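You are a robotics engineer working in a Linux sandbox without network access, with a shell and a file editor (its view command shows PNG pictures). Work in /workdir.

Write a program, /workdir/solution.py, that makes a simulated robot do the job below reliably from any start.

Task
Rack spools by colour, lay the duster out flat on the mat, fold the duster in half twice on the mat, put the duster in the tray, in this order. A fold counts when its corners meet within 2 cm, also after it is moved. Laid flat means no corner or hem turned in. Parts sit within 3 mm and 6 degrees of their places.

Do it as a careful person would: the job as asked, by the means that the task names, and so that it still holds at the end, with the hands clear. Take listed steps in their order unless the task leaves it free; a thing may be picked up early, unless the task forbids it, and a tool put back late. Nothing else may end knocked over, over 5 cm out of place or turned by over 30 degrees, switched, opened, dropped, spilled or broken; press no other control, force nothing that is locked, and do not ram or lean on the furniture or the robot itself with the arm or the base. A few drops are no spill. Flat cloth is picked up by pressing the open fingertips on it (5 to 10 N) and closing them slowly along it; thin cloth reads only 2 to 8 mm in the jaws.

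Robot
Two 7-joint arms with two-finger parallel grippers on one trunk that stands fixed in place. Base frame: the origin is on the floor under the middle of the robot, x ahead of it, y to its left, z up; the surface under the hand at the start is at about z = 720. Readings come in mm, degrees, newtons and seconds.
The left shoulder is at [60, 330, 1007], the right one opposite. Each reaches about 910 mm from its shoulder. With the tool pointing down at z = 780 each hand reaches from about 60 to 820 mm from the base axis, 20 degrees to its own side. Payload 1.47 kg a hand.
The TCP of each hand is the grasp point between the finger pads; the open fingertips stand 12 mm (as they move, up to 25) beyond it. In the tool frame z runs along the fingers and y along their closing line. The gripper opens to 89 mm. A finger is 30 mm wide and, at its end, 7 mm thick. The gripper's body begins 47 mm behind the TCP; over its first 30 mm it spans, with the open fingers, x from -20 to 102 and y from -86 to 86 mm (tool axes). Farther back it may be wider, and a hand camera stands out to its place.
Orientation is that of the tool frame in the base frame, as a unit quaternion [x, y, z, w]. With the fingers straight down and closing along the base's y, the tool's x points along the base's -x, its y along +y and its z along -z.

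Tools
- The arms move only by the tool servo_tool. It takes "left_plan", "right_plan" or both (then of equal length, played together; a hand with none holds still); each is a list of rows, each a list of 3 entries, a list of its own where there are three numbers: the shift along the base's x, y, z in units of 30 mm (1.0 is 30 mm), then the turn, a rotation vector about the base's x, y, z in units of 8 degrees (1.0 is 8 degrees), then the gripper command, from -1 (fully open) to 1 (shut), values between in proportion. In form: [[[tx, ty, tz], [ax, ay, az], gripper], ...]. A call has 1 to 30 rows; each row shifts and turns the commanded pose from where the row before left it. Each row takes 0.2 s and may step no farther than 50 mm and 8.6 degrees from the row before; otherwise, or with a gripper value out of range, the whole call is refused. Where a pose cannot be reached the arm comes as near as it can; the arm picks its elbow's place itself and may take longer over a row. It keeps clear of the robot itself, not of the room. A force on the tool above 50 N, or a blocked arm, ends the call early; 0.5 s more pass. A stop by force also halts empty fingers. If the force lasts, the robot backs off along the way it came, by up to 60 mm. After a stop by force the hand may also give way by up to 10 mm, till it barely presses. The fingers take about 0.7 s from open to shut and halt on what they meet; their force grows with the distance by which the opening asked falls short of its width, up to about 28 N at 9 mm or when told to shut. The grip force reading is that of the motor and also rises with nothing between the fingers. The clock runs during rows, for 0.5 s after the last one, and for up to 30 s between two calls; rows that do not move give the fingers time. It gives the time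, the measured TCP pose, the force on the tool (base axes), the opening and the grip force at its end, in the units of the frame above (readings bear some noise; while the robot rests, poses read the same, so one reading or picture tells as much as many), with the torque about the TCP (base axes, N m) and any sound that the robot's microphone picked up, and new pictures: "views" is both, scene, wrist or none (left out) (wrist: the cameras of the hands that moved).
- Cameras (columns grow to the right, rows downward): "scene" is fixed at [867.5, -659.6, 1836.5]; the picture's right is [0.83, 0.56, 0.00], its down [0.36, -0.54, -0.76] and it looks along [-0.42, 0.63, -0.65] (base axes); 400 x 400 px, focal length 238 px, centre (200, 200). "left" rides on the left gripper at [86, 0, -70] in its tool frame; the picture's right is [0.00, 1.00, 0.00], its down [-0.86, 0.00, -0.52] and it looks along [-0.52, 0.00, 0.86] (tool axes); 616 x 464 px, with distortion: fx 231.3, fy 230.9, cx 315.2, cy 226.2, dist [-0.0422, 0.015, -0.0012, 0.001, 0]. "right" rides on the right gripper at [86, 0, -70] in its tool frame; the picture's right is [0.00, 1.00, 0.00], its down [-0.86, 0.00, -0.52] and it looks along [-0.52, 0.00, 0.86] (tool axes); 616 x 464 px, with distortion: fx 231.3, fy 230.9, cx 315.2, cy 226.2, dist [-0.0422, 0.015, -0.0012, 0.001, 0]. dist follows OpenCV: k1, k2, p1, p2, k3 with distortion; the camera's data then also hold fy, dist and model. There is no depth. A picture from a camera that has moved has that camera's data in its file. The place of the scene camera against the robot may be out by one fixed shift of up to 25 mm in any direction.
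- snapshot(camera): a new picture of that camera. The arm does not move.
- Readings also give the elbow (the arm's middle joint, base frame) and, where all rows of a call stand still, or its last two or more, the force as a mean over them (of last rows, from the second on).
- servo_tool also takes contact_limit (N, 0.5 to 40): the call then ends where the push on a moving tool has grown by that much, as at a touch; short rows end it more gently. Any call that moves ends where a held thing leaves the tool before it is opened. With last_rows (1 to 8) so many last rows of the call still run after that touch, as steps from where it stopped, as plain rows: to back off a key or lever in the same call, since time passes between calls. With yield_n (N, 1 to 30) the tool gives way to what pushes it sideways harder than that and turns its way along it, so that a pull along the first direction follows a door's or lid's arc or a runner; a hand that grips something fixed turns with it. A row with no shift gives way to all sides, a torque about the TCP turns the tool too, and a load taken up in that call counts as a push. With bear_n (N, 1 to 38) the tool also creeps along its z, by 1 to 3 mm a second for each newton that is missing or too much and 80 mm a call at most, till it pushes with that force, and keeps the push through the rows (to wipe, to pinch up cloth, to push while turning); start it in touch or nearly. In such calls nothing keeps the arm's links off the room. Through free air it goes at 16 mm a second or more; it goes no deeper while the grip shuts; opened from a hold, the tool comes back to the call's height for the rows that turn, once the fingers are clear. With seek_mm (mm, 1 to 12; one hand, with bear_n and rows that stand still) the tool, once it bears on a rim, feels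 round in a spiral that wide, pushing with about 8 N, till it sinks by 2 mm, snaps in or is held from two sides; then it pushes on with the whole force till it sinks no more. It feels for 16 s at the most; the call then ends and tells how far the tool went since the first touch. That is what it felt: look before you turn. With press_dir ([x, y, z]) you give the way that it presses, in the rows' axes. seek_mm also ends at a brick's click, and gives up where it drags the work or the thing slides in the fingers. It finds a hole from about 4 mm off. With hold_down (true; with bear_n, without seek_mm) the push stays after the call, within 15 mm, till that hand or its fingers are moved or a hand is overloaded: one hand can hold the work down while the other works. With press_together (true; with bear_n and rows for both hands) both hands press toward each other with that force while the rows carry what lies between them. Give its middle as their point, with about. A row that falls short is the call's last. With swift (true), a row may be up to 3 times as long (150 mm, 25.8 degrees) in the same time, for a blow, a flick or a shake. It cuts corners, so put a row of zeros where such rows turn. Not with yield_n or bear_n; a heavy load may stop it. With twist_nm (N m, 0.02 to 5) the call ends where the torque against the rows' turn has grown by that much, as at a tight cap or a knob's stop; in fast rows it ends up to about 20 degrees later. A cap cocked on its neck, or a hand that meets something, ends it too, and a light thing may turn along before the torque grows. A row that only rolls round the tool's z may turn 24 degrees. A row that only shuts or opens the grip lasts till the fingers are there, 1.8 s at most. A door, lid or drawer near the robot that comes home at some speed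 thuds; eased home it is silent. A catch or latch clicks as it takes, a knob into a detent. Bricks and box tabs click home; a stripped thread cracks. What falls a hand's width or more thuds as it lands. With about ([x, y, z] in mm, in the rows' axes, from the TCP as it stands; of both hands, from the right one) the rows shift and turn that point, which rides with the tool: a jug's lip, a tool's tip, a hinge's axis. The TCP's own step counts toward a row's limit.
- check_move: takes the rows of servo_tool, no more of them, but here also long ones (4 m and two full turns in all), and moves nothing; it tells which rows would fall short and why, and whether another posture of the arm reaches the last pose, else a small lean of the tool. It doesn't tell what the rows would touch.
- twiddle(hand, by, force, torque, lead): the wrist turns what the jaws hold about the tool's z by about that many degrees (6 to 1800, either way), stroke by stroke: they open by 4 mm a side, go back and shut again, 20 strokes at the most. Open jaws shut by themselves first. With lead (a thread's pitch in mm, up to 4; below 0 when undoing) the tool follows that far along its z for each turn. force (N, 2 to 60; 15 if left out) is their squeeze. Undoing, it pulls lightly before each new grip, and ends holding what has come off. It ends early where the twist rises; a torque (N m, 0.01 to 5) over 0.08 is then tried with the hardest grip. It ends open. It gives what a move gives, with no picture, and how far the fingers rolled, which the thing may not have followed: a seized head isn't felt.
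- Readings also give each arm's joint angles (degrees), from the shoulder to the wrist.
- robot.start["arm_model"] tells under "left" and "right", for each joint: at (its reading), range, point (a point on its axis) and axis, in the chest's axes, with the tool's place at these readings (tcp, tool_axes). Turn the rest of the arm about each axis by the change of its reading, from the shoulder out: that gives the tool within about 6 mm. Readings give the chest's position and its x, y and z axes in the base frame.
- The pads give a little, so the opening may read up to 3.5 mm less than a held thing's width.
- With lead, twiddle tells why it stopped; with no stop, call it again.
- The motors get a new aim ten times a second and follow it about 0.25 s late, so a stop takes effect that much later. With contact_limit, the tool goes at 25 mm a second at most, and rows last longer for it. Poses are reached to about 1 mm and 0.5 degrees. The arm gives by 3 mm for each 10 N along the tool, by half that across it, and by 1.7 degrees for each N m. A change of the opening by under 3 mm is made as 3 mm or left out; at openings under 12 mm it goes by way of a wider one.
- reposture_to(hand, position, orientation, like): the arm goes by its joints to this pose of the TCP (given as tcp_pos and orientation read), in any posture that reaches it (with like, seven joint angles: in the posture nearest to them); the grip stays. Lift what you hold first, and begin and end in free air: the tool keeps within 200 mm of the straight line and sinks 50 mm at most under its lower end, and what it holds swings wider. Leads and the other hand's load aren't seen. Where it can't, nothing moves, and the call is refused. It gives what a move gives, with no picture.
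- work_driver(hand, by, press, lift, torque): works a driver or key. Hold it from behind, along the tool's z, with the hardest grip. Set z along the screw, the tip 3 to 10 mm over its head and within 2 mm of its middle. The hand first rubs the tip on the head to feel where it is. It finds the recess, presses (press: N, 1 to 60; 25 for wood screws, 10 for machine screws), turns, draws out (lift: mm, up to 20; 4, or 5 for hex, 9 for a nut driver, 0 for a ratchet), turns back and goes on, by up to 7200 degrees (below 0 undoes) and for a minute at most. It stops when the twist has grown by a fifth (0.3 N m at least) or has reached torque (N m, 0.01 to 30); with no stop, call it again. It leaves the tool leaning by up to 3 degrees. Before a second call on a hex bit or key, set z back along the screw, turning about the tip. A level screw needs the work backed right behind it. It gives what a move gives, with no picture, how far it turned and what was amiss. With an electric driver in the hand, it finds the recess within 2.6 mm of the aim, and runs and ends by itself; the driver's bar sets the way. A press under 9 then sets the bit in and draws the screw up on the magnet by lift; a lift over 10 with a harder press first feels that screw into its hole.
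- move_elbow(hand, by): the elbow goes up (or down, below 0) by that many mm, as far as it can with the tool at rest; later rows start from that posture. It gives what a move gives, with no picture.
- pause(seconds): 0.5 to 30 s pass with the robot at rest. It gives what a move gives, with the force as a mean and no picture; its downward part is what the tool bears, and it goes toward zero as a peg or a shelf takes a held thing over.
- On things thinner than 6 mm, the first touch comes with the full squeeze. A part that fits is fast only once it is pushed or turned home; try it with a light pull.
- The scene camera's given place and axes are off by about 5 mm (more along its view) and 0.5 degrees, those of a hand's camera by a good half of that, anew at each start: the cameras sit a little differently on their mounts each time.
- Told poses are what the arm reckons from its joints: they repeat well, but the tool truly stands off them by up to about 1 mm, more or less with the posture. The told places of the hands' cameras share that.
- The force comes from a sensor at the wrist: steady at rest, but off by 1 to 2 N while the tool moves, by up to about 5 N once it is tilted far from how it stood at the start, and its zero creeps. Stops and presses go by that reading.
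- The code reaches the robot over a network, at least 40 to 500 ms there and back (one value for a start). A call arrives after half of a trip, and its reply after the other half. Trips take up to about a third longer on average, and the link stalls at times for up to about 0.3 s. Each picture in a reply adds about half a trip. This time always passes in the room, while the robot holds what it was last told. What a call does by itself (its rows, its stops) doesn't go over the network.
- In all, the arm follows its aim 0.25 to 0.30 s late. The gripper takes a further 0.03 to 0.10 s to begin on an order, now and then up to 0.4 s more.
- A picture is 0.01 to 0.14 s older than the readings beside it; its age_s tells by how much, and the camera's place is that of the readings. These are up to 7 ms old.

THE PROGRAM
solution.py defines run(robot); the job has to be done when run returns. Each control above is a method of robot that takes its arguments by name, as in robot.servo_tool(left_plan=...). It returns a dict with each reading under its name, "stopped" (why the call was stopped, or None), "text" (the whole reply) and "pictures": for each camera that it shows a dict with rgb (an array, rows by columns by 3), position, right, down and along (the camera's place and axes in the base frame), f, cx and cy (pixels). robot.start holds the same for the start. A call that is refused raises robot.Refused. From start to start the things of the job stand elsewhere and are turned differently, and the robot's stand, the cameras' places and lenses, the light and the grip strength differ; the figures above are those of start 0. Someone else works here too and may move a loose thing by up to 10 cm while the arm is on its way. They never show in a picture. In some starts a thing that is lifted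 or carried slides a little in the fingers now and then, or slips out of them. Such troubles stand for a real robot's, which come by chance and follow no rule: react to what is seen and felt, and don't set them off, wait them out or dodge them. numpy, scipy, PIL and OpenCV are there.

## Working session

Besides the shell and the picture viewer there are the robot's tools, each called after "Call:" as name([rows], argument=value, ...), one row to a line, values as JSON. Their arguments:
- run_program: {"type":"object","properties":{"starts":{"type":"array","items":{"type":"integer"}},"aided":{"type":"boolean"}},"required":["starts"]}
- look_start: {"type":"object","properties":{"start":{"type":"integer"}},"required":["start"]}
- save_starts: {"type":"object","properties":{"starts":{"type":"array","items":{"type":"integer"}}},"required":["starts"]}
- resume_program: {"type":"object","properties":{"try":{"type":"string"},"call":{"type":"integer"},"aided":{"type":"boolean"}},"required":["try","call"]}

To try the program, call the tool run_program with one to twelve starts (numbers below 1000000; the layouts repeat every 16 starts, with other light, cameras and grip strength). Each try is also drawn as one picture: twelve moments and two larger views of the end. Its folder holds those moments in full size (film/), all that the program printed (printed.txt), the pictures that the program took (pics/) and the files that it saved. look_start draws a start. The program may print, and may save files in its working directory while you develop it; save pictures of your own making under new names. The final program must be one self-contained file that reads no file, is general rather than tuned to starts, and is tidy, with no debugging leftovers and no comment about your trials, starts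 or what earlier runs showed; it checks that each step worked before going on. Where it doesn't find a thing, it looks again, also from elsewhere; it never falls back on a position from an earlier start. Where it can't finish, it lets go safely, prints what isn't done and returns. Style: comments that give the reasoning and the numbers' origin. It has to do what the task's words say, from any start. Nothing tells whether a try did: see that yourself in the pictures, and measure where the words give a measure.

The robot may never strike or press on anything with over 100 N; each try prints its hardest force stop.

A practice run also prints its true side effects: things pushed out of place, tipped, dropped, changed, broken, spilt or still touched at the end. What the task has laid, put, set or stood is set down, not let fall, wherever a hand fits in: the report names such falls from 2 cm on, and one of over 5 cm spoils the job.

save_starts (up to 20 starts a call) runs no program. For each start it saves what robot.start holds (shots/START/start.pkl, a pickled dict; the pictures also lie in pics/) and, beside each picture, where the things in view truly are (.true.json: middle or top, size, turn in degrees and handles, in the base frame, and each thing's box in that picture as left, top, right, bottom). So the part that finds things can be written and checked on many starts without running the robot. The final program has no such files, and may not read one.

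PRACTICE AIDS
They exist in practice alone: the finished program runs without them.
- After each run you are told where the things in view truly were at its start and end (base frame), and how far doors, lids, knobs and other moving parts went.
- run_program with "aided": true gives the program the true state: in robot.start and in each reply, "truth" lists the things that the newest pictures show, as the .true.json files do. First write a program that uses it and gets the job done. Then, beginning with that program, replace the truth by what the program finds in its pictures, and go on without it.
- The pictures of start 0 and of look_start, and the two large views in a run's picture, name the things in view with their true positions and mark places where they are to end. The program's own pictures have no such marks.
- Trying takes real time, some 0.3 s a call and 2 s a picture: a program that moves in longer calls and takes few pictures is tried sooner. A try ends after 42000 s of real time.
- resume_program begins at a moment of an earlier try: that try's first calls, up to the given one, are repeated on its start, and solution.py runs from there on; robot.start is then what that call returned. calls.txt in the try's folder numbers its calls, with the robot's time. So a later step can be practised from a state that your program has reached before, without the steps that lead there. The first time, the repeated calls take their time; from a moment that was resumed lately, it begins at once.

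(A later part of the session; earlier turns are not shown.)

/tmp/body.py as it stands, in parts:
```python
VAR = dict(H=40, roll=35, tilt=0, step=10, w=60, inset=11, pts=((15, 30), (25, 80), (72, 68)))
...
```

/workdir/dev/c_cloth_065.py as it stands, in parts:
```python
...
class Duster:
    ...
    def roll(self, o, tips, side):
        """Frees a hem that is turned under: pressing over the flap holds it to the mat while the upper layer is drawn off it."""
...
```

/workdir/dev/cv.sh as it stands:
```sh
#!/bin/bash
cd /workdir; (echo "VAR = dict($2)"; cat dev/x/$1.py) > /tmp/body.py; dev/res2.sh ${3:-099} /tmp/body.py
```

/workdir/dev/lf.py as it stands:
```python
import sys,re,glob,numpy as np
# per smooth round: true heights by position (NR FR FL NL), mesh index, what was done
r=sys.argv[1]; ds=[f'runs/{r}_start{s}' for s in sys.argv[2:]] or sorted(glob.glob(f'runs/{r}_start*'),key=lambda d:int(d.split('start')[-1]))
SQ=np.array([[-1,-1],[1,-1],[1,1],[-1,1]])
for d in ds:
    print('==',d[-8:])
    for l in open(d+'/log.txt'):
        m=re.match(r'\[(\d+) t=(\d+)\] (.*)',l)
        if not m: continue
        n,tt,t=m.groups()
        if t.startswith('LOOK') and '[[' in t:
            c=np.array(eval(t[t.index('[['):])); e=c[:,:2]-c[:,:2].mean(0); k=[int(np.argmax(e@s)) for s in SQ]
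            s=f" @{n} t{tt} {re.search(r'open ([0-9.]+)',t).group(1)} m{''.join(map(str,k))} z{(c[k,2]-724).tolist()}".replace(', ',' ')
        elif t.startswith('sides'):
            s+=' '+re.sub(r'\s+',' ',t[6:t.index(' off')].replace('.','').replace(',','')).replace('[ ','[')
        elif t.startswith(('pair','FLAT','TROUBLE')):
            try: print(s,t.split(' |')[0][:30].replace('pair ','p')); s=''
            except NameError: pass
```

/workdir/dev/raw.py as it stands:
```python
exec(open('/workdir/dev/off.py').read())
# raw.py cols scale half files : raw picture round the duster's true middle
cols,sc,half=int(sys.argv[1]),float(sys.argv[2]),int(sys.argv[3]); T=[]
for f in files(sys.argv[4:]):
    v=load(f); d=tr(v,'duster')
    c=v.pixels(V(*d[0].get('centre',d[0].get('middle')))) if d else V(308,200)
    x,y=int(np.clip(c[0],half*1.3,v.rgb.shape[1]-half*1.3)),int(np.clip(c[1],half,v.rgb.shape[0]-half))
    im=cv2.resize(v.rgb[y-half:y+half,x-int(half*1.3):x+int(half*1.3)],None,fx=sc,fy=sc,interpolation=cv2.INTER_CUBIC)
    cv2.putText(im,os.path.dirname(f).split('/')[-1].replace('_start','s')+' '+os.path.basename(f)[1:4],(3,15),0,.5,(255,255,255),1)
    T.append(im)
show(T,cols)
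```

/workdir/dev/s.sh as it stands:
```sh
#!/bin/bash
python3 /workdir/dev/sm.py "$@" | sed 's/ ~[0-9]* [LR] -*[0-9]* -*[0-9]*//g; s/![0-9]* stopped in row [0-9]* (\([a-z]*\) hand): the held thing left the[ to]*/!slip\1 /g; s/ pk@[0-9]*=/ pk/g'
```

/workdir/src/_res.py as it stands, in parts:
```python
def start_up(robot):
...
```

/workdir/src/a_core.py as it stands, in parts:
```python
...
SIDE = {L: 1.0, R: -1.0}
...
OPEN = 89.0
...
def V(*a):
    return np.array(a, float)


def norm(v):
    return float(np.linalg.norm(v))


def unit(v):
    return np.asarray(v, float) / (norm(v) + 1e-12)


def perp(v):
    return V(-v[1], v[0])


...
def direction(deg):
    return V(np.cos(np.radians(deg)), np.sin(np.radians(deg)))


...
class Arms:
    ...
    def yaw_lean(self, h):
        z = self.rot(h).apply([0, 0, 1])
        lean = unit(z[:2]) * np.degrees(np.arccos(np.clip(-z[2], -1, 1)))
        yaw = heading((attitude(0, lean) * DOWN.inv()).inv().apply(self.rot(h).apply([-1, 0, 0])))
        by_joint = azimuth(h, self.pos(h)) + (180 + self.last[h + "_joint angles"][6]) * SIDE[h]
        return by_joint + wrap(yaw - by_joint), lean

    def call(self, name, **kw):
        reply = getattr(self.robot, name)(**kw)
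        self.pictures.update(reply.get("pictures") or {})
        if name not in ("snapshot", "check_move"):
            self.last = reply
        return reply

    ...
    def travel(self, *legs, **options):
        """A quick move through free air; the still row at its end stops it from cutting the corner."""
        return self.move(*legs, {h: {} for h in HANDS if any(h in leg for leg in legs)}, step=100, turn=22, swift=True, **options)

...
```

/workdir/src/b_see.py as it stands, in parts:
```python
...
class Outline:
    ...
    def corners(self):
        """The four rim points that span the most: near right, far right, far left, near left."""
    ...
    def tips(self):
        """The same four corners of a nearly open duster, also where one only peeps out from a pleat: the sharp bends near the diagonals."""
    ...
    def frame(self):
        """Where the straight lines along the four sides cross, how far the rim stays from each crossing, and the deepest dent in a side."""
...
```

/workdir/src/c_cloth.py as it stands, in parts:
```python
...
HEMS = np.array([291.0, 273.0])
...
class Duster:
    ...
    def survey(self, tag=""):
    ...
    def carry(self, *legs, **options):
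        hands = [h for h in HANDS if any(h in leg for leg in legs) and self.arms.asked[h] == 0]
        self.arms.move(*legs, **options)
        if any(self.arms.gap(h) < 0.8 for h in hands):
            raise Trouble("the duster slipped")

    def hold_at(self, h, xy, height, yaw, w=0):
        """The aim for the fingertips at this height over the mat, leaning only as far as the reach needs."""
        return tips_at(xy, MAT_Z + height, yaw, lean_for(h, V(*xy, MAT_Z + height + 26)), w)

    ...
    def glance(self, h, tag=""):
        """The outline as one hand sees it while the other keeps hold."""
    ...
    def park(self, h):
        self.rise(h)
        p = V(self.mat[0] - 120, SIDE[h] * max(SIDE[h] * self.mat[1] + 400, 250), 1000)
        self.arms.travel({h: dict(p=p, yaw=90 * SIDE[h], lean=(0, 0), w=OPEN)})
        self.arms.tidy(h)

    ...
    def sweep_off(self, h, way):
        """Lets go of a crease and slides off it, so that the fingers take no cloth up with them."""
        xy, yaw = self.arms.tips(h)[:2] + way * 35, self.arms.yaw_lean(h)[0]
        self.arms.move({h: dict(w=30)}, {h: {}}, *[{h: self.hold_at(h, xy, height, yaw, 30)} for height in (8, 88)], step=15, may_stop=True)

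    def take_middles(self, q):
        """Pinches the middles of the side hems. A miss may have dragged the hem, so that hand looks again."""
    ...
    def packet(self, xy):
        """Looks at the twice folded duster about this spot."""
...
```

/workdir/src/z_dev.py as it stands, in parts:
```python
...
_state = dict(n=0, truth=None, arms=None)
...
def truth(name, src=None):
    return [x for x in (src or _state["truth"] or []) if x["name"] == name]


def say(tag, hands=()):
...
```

```bash
cd /workdir; dev/s.sh 119 | cut -c1-700
```

```text
== 80: SPOOLS True
  @76 .26 g1.5 g2.8 len339 g2.4 span385 tri@113 adv48 g2.8 @142=.85/f39 p1un3 @150=.89/f51 p1un3 @158=.92/f65 p1un3 @166=.97/f10 p02 @174=.98/f10 p1un3 @182=.94/f11 pbend2 @188=.94/f11 p02 @196=.97/f11 p1un3 @204=.96/f12 pbend2 @212=.95/f13 X(duster does not come flat)
  @220 .95 * relay g2.0 g2.4 @247=.88/f54 p1un3 @255=1.0/f4 pbend1 @261=1.0/f3 pbend1 @269=1.0/f10 proll1 @277=.98/f32 p1un3 @285=.97/f6 p02 @293=.99/f4 FLAT g2.4/2.4 F1@303(271x151) pk20 [0 2][2.7 2.5] high 9 g2.8 pk13 pk13 pk14 pk16 [2 0][4.8 2.6] high 10 pk13 [2 0][4.4 2.7] high 12 DUSTER True
== 81: SPOOLS True
  @69 .31 g2.1 len359 g2.1 span382 tri@101 adv36 g2.3 @129=.9/f50 p1un3 @137=1.0/f3 p1un2 @145=1.0/f3 FLAT g2.3/2.3 F1@154(271x150) pk18 [5 0][0.2 4.7] high 10 g2.9 pk13 pk15 pk13 pk13 [4 2][2.6 2.8] high 5 pk12 [4 0][2.8 2.3] high 4 DUSTER True
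== 82: !16 the right tool went since the first touch: [-1.3, -1.8, !27 the right tool went since the first touch: [-3.5, -0.6, !38 the right tool went since the first touch: [-4.9, -1.6, !49 the right tool went since the first touch: [-2.2, -2.0, !60 the right tool went since the first touch: [-0.4, -2.0, SPOOLS True
  @79 .28 g2.3 len316 g3.2 span376 span390 tri@115 adv50 g2.0 @143=.85/f69 p1un3 @151=.92/f21 p02 @159=.97/f4 pbend3 @167=.99/f8 p03 @175=.97/f4 FLAT g2.3/2.3 F1@184(273x153) pk30 [0 2][1.9 5.4] high 6 g3.2 pk34 pk37 pk37 pk36 [10 7][3 4.7] high 2 pk36 [4 4][3.9 1.6] high 1 DUSTER True
== 83: SPOOLS True
  @69 .24 X(hand can't get at duster)
  @84 .28 g2.1 len368 g2.3 span380 tri@116 adv10 adv10 adv18 g2.1 @159=.9/f64 p1un3 @167=.9/f65 p1un3 @175=.9/f54 p1un3 @183=.95/f60 proll1 @191=.88/f82 p1un3 @199=.89/f66 p1un3 @208=.92/f48 p1un3 @216=.91/f45 p1un3 @224=.91/f44 p1un3 @232=.91/f46 X(duster does not come flat)
  @240 .91 g0.0 g2.1 len335 g2.7 span372 span392 tri@281 adv56 g0.0 g2.3 @315=.84/f32 p1un3 @323=.87/f30 p02 @331=.93/f40 proll1 @339=.8/f46 p1un3 @347=.8/f42 p1un3 @355=.95/f14 p02 @363=1.0/f5 FLAT g2.3/2.3 F1@373(292x140) pk11 [4 0][7.2 -0.7] high 3 g4.0 pk9 pk18 pk18 pk17 [19 0][-18.3 1.9] high 3 pk16 [19 0][-8.9 1.9] high 7 pk11 [9 0][-8.6 1.8] high 4 X(corners do not meet)
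  @432 .26 g3.6 len257 g3.6 len259 g4.0 span285 span314 len258 g0.0 g2.7 len335 g10.5 span365 span387 tri@518 adv8 adv10 adv18 g0.8 g2.7 @567=.89/f29 p1un3 @575=.89/f24 p02 @583=.95/f24 proll1 @591=.92/f28 p1un3 @599=.94/f11 p02 @607=.97/f12 p1un3 @615=.96/f12 p1un3 @624=.97/f11 p02 @632=.98/f11 p1un3 @640=.96/f11 p02 @648=.98/f11 X(duster does not come flat)
  @656 .98 * relay g2.1 g0.8 g2.1 @687=.88/f44 p1un3 @695=.91/f30 p02 @703=.94/f43 proll1 @711=.82/f35 p1un3 @719=.82/f35 p02 @728=.86/f39 p1un3 @737=.89/f40 p02 @745=.91/f35 p1un3 @753=.91/f28 p02 @761=.93/f27 X(duster does not come flat)
  @769 .93 g0.0 g2.1 len371 g2.3 span390 !slipleft X(stopped in row 8 (left hand): he)
  @807 .33 g2.1 len369 g2.7 span398 tri@839 adv14 adv16 adv16 g1.3 g2.1 @886=.82/f24 p1un3 @894=.87/f22 p02 @902=.92/f17 p1un3 @910=.92/f18 p02 @918=.93/f14 p1un3 @926=.93/f15 p02 @935=.93/f15 p1un3 @943=.97/f16 p02 @951=.99/f18 p1un3 @960=1.0/f16 X(duster does not come flat)
  @968 1.0 * relay g0.0 g2.3 g2.1 !slipright X(stopped in row 11 (right hand): )
== 84: SPOOLS True
  @91 .29 g2.1 len340 !slipright g2.1 span389 tri@126 adv53 g2.1 @155=.89/f60 p1un3 @163=1.0/f2 FLAT g2.5/2.5 F1@172(274x151) pk10 [0 0][1.6 0.6] high 8 g2.5 pk10 pk12 pk17 pk20 [10 0][-1.3 1.8] high 4 pk15 [8 2][0.2 1.6] high 4 DUSTER True
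== 85: SPOOLS True
  @69 .31 g2.0 len371 g3.1 span394 tri@101 adv59 g2.0 @129=.87/f50 p1un3 @137=1.0/f4 FLAT g2.7/1.6 g3.5 F1@154(255x156) X(first fold is askew)
  @165 .52 g2.3 len349 g6.2 len357 g3.1 span380 tri@205 adv52 g2.3 @234=.85/f42 p1un3 @242=1.0/f4 FLAT g2.3/2.7 F1@251(272x152) pk21 [14 0][2.5 0.6] high 14 pk12 [7 0][2.9 0.3] high 2 g2.7 pk12 pk13 pk13 pk12 [13 0][2.7 0.2] high 2 pk12 [14 0][2.6 0.4] high 2 pk13 [12 0][2.6 0.7] high 4 DUSTER True
== 86: !60 the right tool went since the first touch: [2.8, -1.3, - SPOOLS True
  @70 .27 g2.4 len349 g2.9 span396 tri@102 adv52 g2.4 @130=.61/f43 p1un3 @139=.8/f40 p02 @147=.86/f30 p1un3 @155=.89/f26 p02 @163=.9/f15 p1un3 @171=.94/f32 proll1 @179=.85/f68 p1un3 @187=.89/f38 p02 @195=.94/f28 proll1 @203=.86/f42 p1un3 @211=.97/f18 X(duster does not come flat)
  @219 .97 * relay g2.4 g2.9 @245=.88/f47 p1un3 @253=.82/f51 p03 @261=.94/f42 proll1 @269=.83/f44 p1un3 @277=.93/f16 proll1 @285=.88/f49 p1un3 @293=.95/f14 proll1 @301=.91/f39 p1un3 @309=.94/f9 pbend1 @317=.95/f11 pbend1 @325=.95/f11 pbend1 @333=.95/f11 p02 @341=.98/f9 p1un3 @349=.96/f12 proll1 @357=.92/f35 X(duster does not come flat)
  @365 .92 g1.9 len356 g12.8 span379 tri@397 adv32 g2.4 @426=.82/f58 p1un3 @434=.9/f20 p02 @442=.96/f18 proll1 @450=.92/f48 p1un3 @458=.99/f12 pbend1 @466=.99/f6 p03 @474=1.0/f6 pbend1 @482=1.0/f5 FLAT g2.4/2.4 F1@491(263x148) pk26 [7 0][-2.4 1.5] high 10 g3.2 pk23 pk18 pk19 pk22 [16 4][1 4.5] high 2 pk20 [15 2][1.9 3.9] high -1 pk20 [15 2][2.2 4.1] high 0 DUSTER True
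== 87: SPOOLS True
  @70 .31 g1.9 len371 g1.9 span386 tri@103 adv17 adv40 g1.9 @139=.9/f51 p1un3 @147=1.0/f5 FLAT g2.4/1.9 F1@156(261x147) pk14 [0 4][3.4 8.5] high 6 g3.2 pk11 pk12 pk12 pk13 [10 8][3.5 9 ] high 3 pk13 [8 8][5.3 9.1] high 2 pk13 [10 7][5 8.9] high 3 DUSTER True
== 88: !slipright SPOOLS True
  @88 .29 g2.4 len346 g2.4 span379 tri@120 adv25 adv57 g2.9 @156=.88/f65 p1un3 @164=.95/f15 p02 @172=.97/f7 p1un3 @180=.99/f6 p02 @188=1.0/f3 FLAT g2.4/2.4 F1@197(266x150) pk10 [2 0][0.1 2.5] high 3 g1.9 pk7 pk12 pk12 pk12 [8 8][1.9 7.3] high 1 pk11 [7 7][2.2 6.4] high 0 pk7 [2 7][0 5.8] high 5 DUSTER True
== 89: SPOOLS True
  @69 .33 g1.9 len331 g2.7 span385 tri@101 adv53 g1.9 @129=.85/f61 p1un3 @137=1.0/f3 FLAT g2.4/2.7 F1@146(274x148) pk25 [0 4][0.9 7.6] high 10 g2.4 pk26 pk25 pk23 pk24 [0 11][7.2 11.2] high 4 pk22 [0 13][7 11.2] high 4 pk21 [0 10][7.2 10.4] high 4 DUSTER True
== 90: SPOOLS True
  @74 .27 g1.9 len383 g1.9 span400 tri@106 adv44 g1.9 @134=.92/f48 p1un3 @142=1.0/f4 FLAT g2.6/1.9 F1@151(269x153) pk21 [0 2][4.7 5.5] high 2 g3.5 pk20 pk15 pk14 pk13 [0 2][5.1 4.3] high 5 pk14 [0 0][5.6 4.2] high 5 DUSTER True
== 91: SPOOLS True
  @68 .3 g2.4 len343 g2.7 span390 tri@101 adv62 g2.0 @130=.88/f51 p1un3 @138=1.0/f5 pbend1 !slipright @146=.99/f4 pbend1 !slipright @154=.99/f5 pbend1 @163=1.0/f5 p02 @171=1.0/f4 X(duster does not come flat)
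  @179 1.0 * relay g2.0 g2.4 @205=.91/f35 p1un3 @213=.91/f33 p1un3 @221=1.0/f3 pbend1 @230=1.0/f3 pbend1 @238=1.0/f3 pbend1 @246=1.0/f3 X(duster does not come flat)
  @254 1.0 g2.0 len377 g2.0 span400 tri@279 adv47 g2.4 @308=.86/f41 p1un3 @316=.89/f46 p1un3 @324=.89/f44 p1un3 @332=.89/f38 p1un3 @340=.9/f38 p1un2 @349=1.0/f17 proll1 @357=.94/f27 p1un3 @365=.95/f22 proll1 @373=.86/f52 p1un3 @381=.86/f48 p1un3 @389=.87/f41 p1un3 @398=.87/f40 X(duster does not come flat)
  @406 .87 * relay g2.0 g2.4 X(a hand has no room for its move)
  @437 .66 g2.0 len351 g2.7 span368 span386 tri@466 adv53 g2.7 @495=.91/f32 p1un3 @503=1.0/f14 pbend1 @511=.97/f4 pbend1 !slipright @520=.94/f40 p02 @528=.94/f31 p1un3 @536=1.0/f8 pbend1 @544=.99/f9 p02 @552=1.0/f9 p1un3 @560=.99/f11 proll1 @568=.96/f37 X(duster does not come flat)
  @576 .96 * relay g2.0 g2.4 @602=.83/f64 p1un3 @610=1.0/f12 pbend1 @618=1.0/f11 pbend1 @627=1.0/f10 pbend1 @635=1.0/f11 p02 @643=1.0/f10 p1un3 @651=1.0/f13 proll1 @659=.97/f39 p1un3 @667=.97/f37 p1un3 @675=1.0/f18 X(duster does not come flat)
  @683 1.0 g2.0 len340 g2.4 span400 tri@708 adv49 g2.0 @737=.85/f46 p1un3 @745=1.0/f11 pbend1 @753=1.0/f10 pbend1 @762=1.0/f8 pbend1 @770=1.0/f9 p02 @778=1.0/f8 p1un3 @786=1.0/f9 p02 @794=1.0/f9 p1un3 @802=1.0/f8 p02 @810=1.0/f8 FLAT g2.0/2.4 F1@819(273x151) pk30 [2 0][3.7 1.8] high 17 !slipleft g2.0 pk26 pk10 pk9 pk10 [4 0][1.3 3 ] high 10 pk9 [4 0][1.8 3 ] high 8 DUSTER True
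```

```bash
cd /workdir && ls -l --time-style=full-iso runs/119_start*/log.txt runs/119_start*/film.png | awk '{print $6,$7,$9}' | cut -c1-19,30-; python3 dev/tk.py 119; python3 dev/ca.py 119 | head -3; grep -h "pinch w60" runs/119_start*/log.txt | cut -c1-110
```

```text
1970-01-01 00:00:00 runs/119_start80/film.png
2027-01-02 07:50:28 runs/119_start80/log.txt
1970-01-01 00:00:00 runs/119_start81/film.png
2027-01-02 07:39:45 runs/119_start81/log.txt
1970-01-01 00:00:00 runs/119_start82/film.png
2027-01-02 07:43:28 runs/119_start82/log.txt
1970-01-01 00:00:00 runs/119_start83/film.png
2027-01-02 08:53:40 runs/119_start83/log.txt
1970-01-01 00:00:00 runs/119_start84/film.png
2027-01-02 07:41:53 runs/119_start84/log.txt
1970-01-01 00:00:00 runs/119_start85/film.png
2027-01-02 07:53:55 runs/119_start85/log.txt
1970-01-01 00:00:00 runs/119_start86/film.png
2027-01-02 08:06:46 runs/119_start86/log.txt
1970-01-01 00:00:00 runs/119_start87/film.png
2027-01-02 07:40:46 runs/119_start87/log.txt
1970-01-01 00:00:00 runs/119_start88/film.png
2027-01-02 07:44:18 runs/119_start88/log.txt
1970-01-01 00:00:00 runs/119_start89/film.png
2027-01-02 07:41:10 runs/119_start89/log.txt
1970-01-01 00:00:00 runs/119_start90/film.png
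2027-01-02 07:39:39 runs/119_start90/log.txt
1970-01-01 00:00:00 runs/119_start91/film.png
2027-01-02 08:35:05 runs/119_start91/log.txt
119s80 z[9,1,1,5] lf[4,-5,0,3] gp[1,1,0,0] an[98,115,102,105] | F1 8,9 | 20 [[3,3,18],[-1,3,11],[-4,-4,1]]
119s81 z[9,1,1,3] lf[8,-1,-2,2] gp[2,1,1,2] an[112,108,110,103] | F1 5,11 | 18 [[-14,3,11],[-12,7,4],[-7,-4,1]]
119s82 z[3,7,1,7] lf[3,3,-2,6] gp[1,1,2,0] an[97,111,112,115] | F1 13,8 | 30 [[3,-8,8],[9,20,4],[0,-8,0]]
119s83 z[1,1,8,3] lf[-1,0,6,3] gp[1,1,1,1] an[110,113,106,115] | F1 3,9 | 11 [[-1,-5,4],[1,-10,4],[-1,-7,2]]
119s84 z[10,1,1,3] lf[7,0,-1,0] gp[2,2,1,1] an[105,115,104,108] | F1 9,5 | 10 [[1,-3,10],[0,0,4],[1,-5,1]]
119s85 z[7,1,1,1] lf[5,-2,-1,0] gp[1,3,1,2] an[100,127,111,114] | F1 20,31 X  the first fold is askew 
119s85 z[10,4,1,1] lf[7,2,0,0] gp[4,2,5,1] an[132,105,132,109] | F1 14,19 | 21 [[-11,6,17],[-13,4,12],[-8,-7,15]]
119s86 z[6,1,1,12] lf[4,-2,0,7] gp[1,0,1,5] an[99,102,108,124] | F1 10,21 | 26 [[-15,-6,20],[-13,-3,17],[-16,-15,6]]
119s87 z[1,1,1,5] lf[-1,-2,-2,2] gp[0,2,1,3] an[111,117,102,108] | F1 11,9 | 14 [[6,-12,5],[9,-6,4],[7,-9,0]]
119s88 z[1,1,1,1] lf[-1,-1,0,1] gp[1,0,1,1] an[112,111,108,111] | F1 3,7 | 10 [[-6,1,5],[-3,4,3],[-2,-5,0]]
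119s89 z[8,1,1,8] lf[6,-1,-2,5] gp[1,2,2,4] an[103,109,100,119] | F1 17,16 | 25 [[12,-17,14],[9,-9,3],[8,-18,0]]
119s90 z[1,1,1,1] lf[1,0,-2,-2] gp[0,2,2,5] an[109,117,113,127] | F1 6,11 | 21 [[-1,-21,2],[3,-18,1],[-3,-8,0]]
119s91 z[4,1,1,17] lf[2,-1,0,14] gp[2,1,1,10] an[101,110,98,142] | F1 5,30 | 30 [[-23,-10,17],[-16,-13,15],[-15,-17,12]]
[316 t=797] pinch w60 | l [613, 51, 748] y224 l0,0 F[-1.9, 3.0, 6.9] g2.8
[167 t=401] pinch w60 | l [563, -4, 747] y219 l-0,-0 F[-0.8, 0.0, 6.1] g2.9
[197 t=520] pinch w60 | l [660, -49, 748] y226 l0,-1 F[2.4, -2.6, 7.0] g3.2
[386 t=1004] pinch w60 | l [502, -4, 749] y228 l-0,-0 F[-2.6, 2.4, 6.0] g4.0
[185 t=475] pinch w60 | l [508, 48, 748] y225 l-0,-0 F[-1.9, 1.1, 7.0] g2.5
[276 t=759] pinch w60 | l [616, 97, 749] y227 l0,-0 F[1.4, -2.4, 7.1] g2.7
[504 t=1258] pinch w60 | l [558, 247, 748] y224 l1,-0 F[2.7, -1.6, 6.5] g3.2
[169 t=406] pinch w60 | l [509, 43, 748] y228 l-0,0 F[-2.4, 2.0, 6.5] g3.2
[210 t=560] pinch w60 | l [610, 54, 748] y225 l0,-0 F[-1.4, 2.0, 6.2] g1.9
[159 t=400] pinch w60 | l [617, -3, 750] y227 l1,-1 F[2.2, -3.0, 7.5] g2.4
[164 t=416] pinch w60 | l [610, -114, 748] y225 l-0,-0 F[-3.5, 3.2, 7.2] g3.5
[834 t=2175] pinch w60 | l [561, 50, 748] y222 l0,0 F[-2.2, 2.5, 6.9] g2.0
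```

```bash
cd /workdir && python3 dev/lf.py 119 91 | cut -c1-170 | head -42
```

```text
== _start91
 @130 t339 0.88 m2301 z[0 2 11 0] [268 262 288 275] dent 45 gaps [5 53 2 3] lifts [-1 3 9 -1] angles [114 115 115 115] skew 29 p1un3
 @138 t359 1.0 m2301 z[0 9 9 0] [294 272 293 274] dent 2 gaps [2 2 0 1] lifts [-1 8 7 -1] angles [115 114 108 109] skew -11 pbend1
 @146 t390 0.99 m2301 z[0 8 10 0] [294 272 289 271] dent 2 gaps [1 3 0 1] lifts [-1 8 7 -1] angles [122 115 108 115] skew -11 pbend1
 @154 t416 0.99 m2301 z[0 8 10 0] [294 273 289 271] dent 5 gaps [1 7 1 1] lifts [-1 8 7 -1] angles [113 120 113 117] skew -10 pbend1
 @163 t445 1.0 m2301 z[0 10 10 0] [294 273 289 273] dent 2 gaps [2 3 0 2] lifts [-1 10 7 -1] angles [119 117 113 110] skew -13 p02
 @171 t464 1.0 m2301 z[0 11 8 0] [294 273 292 274] dent 1 gaps [1 3 1 1] lifts [-1 10 5 -1] angles [109 120 108 120] skew 1 TROUBLE the duster does not co
 @205 t543 0.91 m2301 z[0 10 5 0] [247 277 304 274] dent 35 gaps [5 35 15 2] lifts [-1 10 2 -1] angles [115 119 105 119] skew 51 p1un3
 @213 t559 0.91 m2301 z[0 4 5 0] [249 276 304 275] dent 33 gaps [5 33 15 2] lifts [-1 3 3 -1] angles [115 107 103 114] skew 49 p1un3
 @221 t578 1.0 m2301 z[0 9 6 0] [295 274 296 275] dent 1 gaps [3 3 1 2] lifts [-0 9 3 -1] angles [116 118 101 115] skew -5 pbend1
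 @230 t607 1.0 m2301 z[0 10 6 0] [295 274 293 274] dent 2 gaps [2 3 0 2] lifts [-1 9 3 -1] angles [114 119 105 115] skew -7 pbend1
 @238 t634 1.0 m2301 z[0 10 6 0] [295 275 294 272] dent 2 gaps [3 3 1 2] lifts [-1 9 4 -1] angles [120 118 107 113] skew -8 pbend1
 @246 t662 1.0 m2301 z[0 10 6 0] [295 273 294 274] dent 2 gaps [3 2 0 2] lifts [-1 9 4 -1] angles [114 120 99 115] skew -7 TROUBLE the duster does not co
 @308 t824 0.86 m2301 z[2 27 6 0] [296 212 294 306] dent 40 gaps [37 43 5 5] lifts [1 15 4 -1] angles [101 174 102 111] skew 87 p1un3
 @316 t844 0.89 m2301 z[4 19 6 0] [298 218 299 301] dent 37 gaps [27 48 3 3] lifts [3 7 4 -1] angles [102 181 105 115] skew 53 p1un3
 @324 t859 0.89 m2301 z[4 18 6 0] [298 215 300 302] dent 36 gaps [28 46 4 4] lifts [3 3 5 -1] angles [103 180 107 118] skew 57 p1un3
 @332 t875 0.89 m2301 z[4 18 6 0] [303 204 300 310] dent 30 gaps [36 40 4 4] lifts [3 3 4 -1] angles [98 181 104 116] skew 69 p1un3
 @340 t894 0.9 m2301 z[4 21 6 0] [303 206 298 308] dent 31 gaps [33 40 2 3] lifts [3 9 3 -1] angles [104 178 103 96] skew 63 p1un2
 @349 t918 1.0 m2301 z[2 21 7 0] [295 271 293 273] dent 17 gaps [1 18 1 4] lifts [1 11 5 -1] angles [99 126 106 114] skew -12 proll1
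 @357 t936 0.94 m2301 z[2 20 7 0] [270 236 311 298] dent 20 gaps [22 6 13 4] lifts [1 7 5 -1] angles [102 125 106 109] skew 65 p1un3
 @365 t955 0.95 m2301 z[3 10 6 0] [282 256 300 285] dent 22 gaps [9 23 2 4] lifts [2 4 4 -1] angles [101 134 108 113] skew 15 proll1
 @373 t973 0.86 m2301 z[2 9 6 0] [249 230 332 309] dent 28 gaps [34 8 34 3] lifts [2 5 4 -0] angles [102 164 108 115] skew 125 p1un3
 @381 t989 0.86 m2301 z[2 9 6 0] [260 219 323 313] dent 31 gaps [37 10 25 4] lifts [2 1 4 -1] angles [100 167 107 115] skew 115 p1un3
 @389 t1005 0.87 m2301 z[2 9 6 0] [286 198 308 316] dent 32 gaps [40 18 10 3] lifts [2 1 4 -1] angles [104 159 107 108] skew 97 p1un3
 @398 t1023 0.87 m2301 z[2 10 6 0] [278 205 311 313] dent 30 gaps [37 17 12 4] lifts [2 2 4 -1] angles [102 163 107 113] skew 96 TROUBLE the duster does not co
 TROUBLE a hand has no room for
 @495 t1277 0.91 m2301 z[0 2 4 0] [273 249 294 282] dent 29 gaps [12 34 5 3] lifts [-1 3 2 -1] angles [103 111 103 111] skew 47 p1un3
 @503 t1295 1.0 m2301 z[0 20 5 0] [294 273 293 273] dent 8 gaps [1 13 4 1] lifts [-0 20 3 -1] angles [102 148 115 112] skew -7 pbend1
 @511 t1331 0.97 m2301 z[0 10 6 0] [295 272 290 270] dent 2 gaps [1 3 2 1] lifts [-1 9 3 -1] angles [106 114 107 111] skew -10 pbend1
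 @520 t1363 0.94 m2301 z[0 6 5 0] [293 269 291 270] dent 32 gaps [2 42 3 1] lifts [-1 5 4 -1] angles [108 111 106 110] skew -5 p02
 @528 t1379 0.94 m2301 z[0 4 5 0] [291 269 289 269] dent 27 gaps [1 33 1 1] lifts [-1 4 3 -1] angles [108 112 107 109] skew 11 p1un3
 @536 t1399 1.0 m2301 z[0 15 5 0] [295 270 294 273] dent 4 gaps [1 7 1 1] lifts [-1 14 3 -1] angles [108 126 103 109] skew -9 pbend1
 @544 t1427 0.99 m2301 z[0 17 5 0] [293 273 294 273] dent 4 gaps [1 9 2 1] lifts [-1 15 3 -1] angles [107 141 100 108] skew -8 p02
 @552 t1444 1.0 m2301 z[0 17 4 0] [294 273 294 274] dent 2 gaps [0 9 2 1] lifts [-1 15 2 -1] angles [109 141 101 110] skew 1 p1un3
 @560 t1462 0.99 m2301 z[0 15 4 0] [294 273 294 274] dent 6 gaps [1 13 1 1] lifts [-1 12 2 -1] angles [109 139 101 114] skew -6 proll1
 @568 t1479 0.96 m2301 z[0 15 4 0] [293 270 294 275] dent 27 gaps [2 39 1 1] lifts [-1 10 2 -1] angles [111 138 101 107] skew -3 TROUBLE the duster does not co
 @602 t1562 0.83 m2301 z[2 8 5 0] [321 161 299 337] dent 49 gaps [66 5 9 2] lifts [1 10 3 -1] angles [102 155 107 112] skew 143 p1un3
 @610 t1582 1.0 m2301 z[0 19 5 0] [294 272 294 273] dent 9 gaps [1 14 2 2] lifts [-0 15 3 -1] angles [112 133 108 111] skew -6 pbend1
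 @618 t1609 1.0 m2301 z[0 18 5 0] [294 274 295 273] dent 4 gaps [0 10 3 2] lifts [-1 17 4 -0] angles [105 139 110 107] skew -8 pbend1
 @627 t1649 1.0 m2301 z[0 17 5 0] [294 274 294 273] dent 3 gaps [0 9 3 1] lifts [-0 16 3 -1] angles [103 134 109 106] skew -8 pbend1
 @635 t1678 1.0 m2301 z[0 17 5 0] [294 274 295 272] dent 3 gaps [1 9 2 2] lifts [-1 17 3 -1] angles [106 141 111 106] skew -8 p02
 @643 t1693 1.0 m2301 z[0 17 4 0] [293 273 295 274] dent 3 gaps [1 9 1 1] lifts [-1 16 2 -1] angles [104 138 107 111] skew 3 p1un3
```

```bash
cd /workdir
cat > dev/x/f1.py <<'E'


def C(tag):
    _state["arms"].call("snapshot", camera="scene")
    c = np.array(truth("duster")[0]["own_corners"])[_state["order"]]
    say(f"* {tag} " + str((c - c[2]).round().astype(int).tolist()).replace(" ", "") + f" NR{c[2].tolist()}")


def run(robot):
    arms, self = start_up(robot)
    o = self.survey("flat")
    q = o.frame()[0]
    sides = np.linalg.norm(q - np.roll(q, -1, 0), axis=1)
    self.hems = HEMS if sides[0] + sides[2] > sides[1] + sides[3] else HEMS[::-1]
    c = np.array(truth("duster")[0]["own_corners"]); u = c[:, :2] - c[:, :2].mean(0)
    _state["order"] = [int(np.argmax(u @ w)) for w in ((1, 1), (-1, 1), (-1, -1), (1, -1))]
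    C("flat " + str(VAR))
    self.take_middles(q)
    half = self.hems[0] / 2 + 2.5
    span = norm((arms.tips(L) - arms.tips(R))[:2])
    back = VAR.get("back", 25)
    def both(run, height):
        return {h: self.hold_at(h, self.mat + V(run - 170 - back, 33 + SIDE[h] * span / 2), height, 90 * SIDE[h]) for h in HANDS}
    self.carry({h: dict(d=V(0, 0, 50)) for h in HANDS}, {h: self.hold_at(h, arms.tips(h)[:2], half + 5, arms.yaw_lean(h)[0]) for h in HANDS},
               both(0, half + 5), {h: {} for h in HANDS} | {"rows": 5}, step=20)
    angles = np.radians(np.arange(15, 91, 15))
    self.carry(*[both((half - 23) * np.sin(a) + 25 * a, 8 + (half - 23) * np.cos(a)) for a in angles], step=20)
    C("laid")
    self.carry(both(half - 23 + 39 + VAR.get("drag", 60), 8), step=15)
    C("dragged")
    self.sweep_off(R, V(1, 0))
    o = self.glance(R, "fold 1")
    q = o.corners()
    right, left = q[0], q[3]
    v = unit(left - right)
    u = -perp(v)
    grip, yaw = arms.tips(L)[:2], arms.yaw_lean(L)[0]
    radius = (grip - (left + right) / 2) @ v + 2.5
    p = V(self.mat[0] - 190, self.mat[1] - 130, 850)
    arms.travel({R: dict(p=p, yaw=0, lean=(25, 25), w=OPEN)})
    for deg in range(15, 181, 15):
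        c, s = direction(deg)
        xy = grip + v * radius * (c - 1) + u * (7 * deg / 180 - radius * s * np.cos(np.radians(25)))
        if deg == 45:
            self.park(R)
        self.carry({L: self.hold_at(L, xy, 8 + radius * s * np.sin(np.radians(25)), yaw + deg)}, step=20, turn=6)
        if deg >= 60:
            C(f"deg {deg}")
    self.sweep_off(L, u)
    self.packet(self.mat + V(-60, -35))
    C("final")
E
dev/cv.sh f1 "drag=60" 119
```

```text
built
```

Call:
resume_program(try="119_start82", call=175, aided=true)

```text
start 82: the program ran to its end; ended at 525 s after 45 calls; force stops 0; side effects: none; picture: runs/120_start82/film.png
truly, at the start (base frame, mm): spool middle [562.0, -565.0, 746.0], turned 124.0 degrees; spool middle [540.0, -404.0, 746.0], turned 77.0 degrees; spool middle [751.0, -514.0, 746.0], turned 25.0 degrees; spool middle [634.0, -402.0, 746.0], turned 117.0 degrees; spool middle [551.0, -484.0, 746.0], turned 31.0 degrees; spool middle [758.0, -404.0, 746.0], turned -158.0 degrees; duster middle [507.0, 302.0, 739.0], its own corners [[547.0, 394.0, 721.0], [494.0, 308.0, 721.0], [549.0, 285.0, 727.0], [549.0, 359.0, 721.0]], 28% lying open; mat top [650.0, -75.0, 723.0], turned -90.0 degrees; duster tray top [780.0, 250.0, 724.0], turned -90.0 degrees
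truly, at the end (base frame, mm): spool middle [497.0, -302.0, 764.0], turned 124.0 degrees; spool middle [559.0, -302.0, 764.0], turned 106.0 degrees; spool middle [621.0, -302.0, 764.0], turned 24.0 degrees; spool middle [683.0, -302.0, 764.0], turned 117.0 degrees; spool middle [745.0, -302.0, 764.0], turned 61.0 degrees; spool middle [807.0, -302.0, 764.0], turned -159.0 degrees; duster middle [624.0, -121.0, 728.0], its own corners [[573.0, -201.0, 724.0], [577.0, -170.0, 726.0], [555.0, -183.0, 724.0], [552.0, -179.0, 724.0]], 27% lying open; mat top [650.0, -75.0, 723.0], turned -90.0 degrees; duster tray top [780.0, 250.0, 724.0], turned -90.0 degrees; spool rack middle [652.0, -302.0, 749.0], turned -90.0 degrees; tray middle [780.0, 250.0, 731.0], turned -90.0 degrees
```

```bash
cd /workdir; grep -h "\* \|TROUBLE\|layers" runs/120_start82/log.txt | cut -c1-150; python3 dev/raw.py 5 4 28 $(ls runs/120_start82/p*_scene.png | tail -10)
```

```text
[5 t=457] * flat {'drag': 60} [[293,280,2],[-2,276,6],[0,0,0],[294,5,6]] NR[505.0, -187.0, 724.0]
[13 t=480] * laid [[6,277,0],[-2,274,7],[0,0,0],[4,3,0]] NR[495.0, -179.0, 724.0]
[15 t=482] * dragged [[-1,280,0],[-1,277,9],[0,0,0],[0,3,0]] NR[552.0, -182.0, 724.0]
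[25 t=500] * deg 60 [[0,281,0],[1,275,10],[0,0,0],[0,3,0]] NR[552.0, -182.0, 724.0]
[27 t=502] * deg 75 [[-1,280,5],[-4,263,15],[0,0,0],[0,3,0]] NR[552.0, -182.0, 724.0]
[29 t=504] * deg 90 [[-37,226,7],[-25,222,0],[0,0,0],[0,3,0]] NR[552.0, -182.0, 724.0]
[31 t=505] * deg 105 [[-48,190,4],[-25,197,0],[0,0,0],[0,3,0]] NR[552.0, -182.0, 724.0]
[33 t=507] * deg 120 [[-54,150,0],[-25,167,0],[0,0,0],[-1,3,0]] NR[553.0, -182.0, 724.0]
[35 t=508] * deg 135 [[-53,106,0],[-25,129,0],[0,0,0],[-1,3,0]] NR[553.0, -182.0, 724.0]
[37 t=510] * deg 150 [[-41,54,1],[-20,85,0],[0,0,0],[-1,2,0]] NR[553.0, -181.0, 724.0]
[39 t=512] * deg 165 [[-7,7,2],[1,40,2],[0,0,0],[-3,5,0]] NR[555.0, -184.0, 724.0]
[41 t=514] * deg 180 [[16,-18,0],[22,13,2],[0,0,0],[-3,4,0]] NR[555.0, -183.0, 724.0]
[44 t=524] layers [ 6. 11.] over [-2.6 14.7] high -0
[45 t=524] * final [[18,-18,0],[22,13,2],[0,0,0],[-3,4,0]] NR[555.0, -183.0, 724.0]
```

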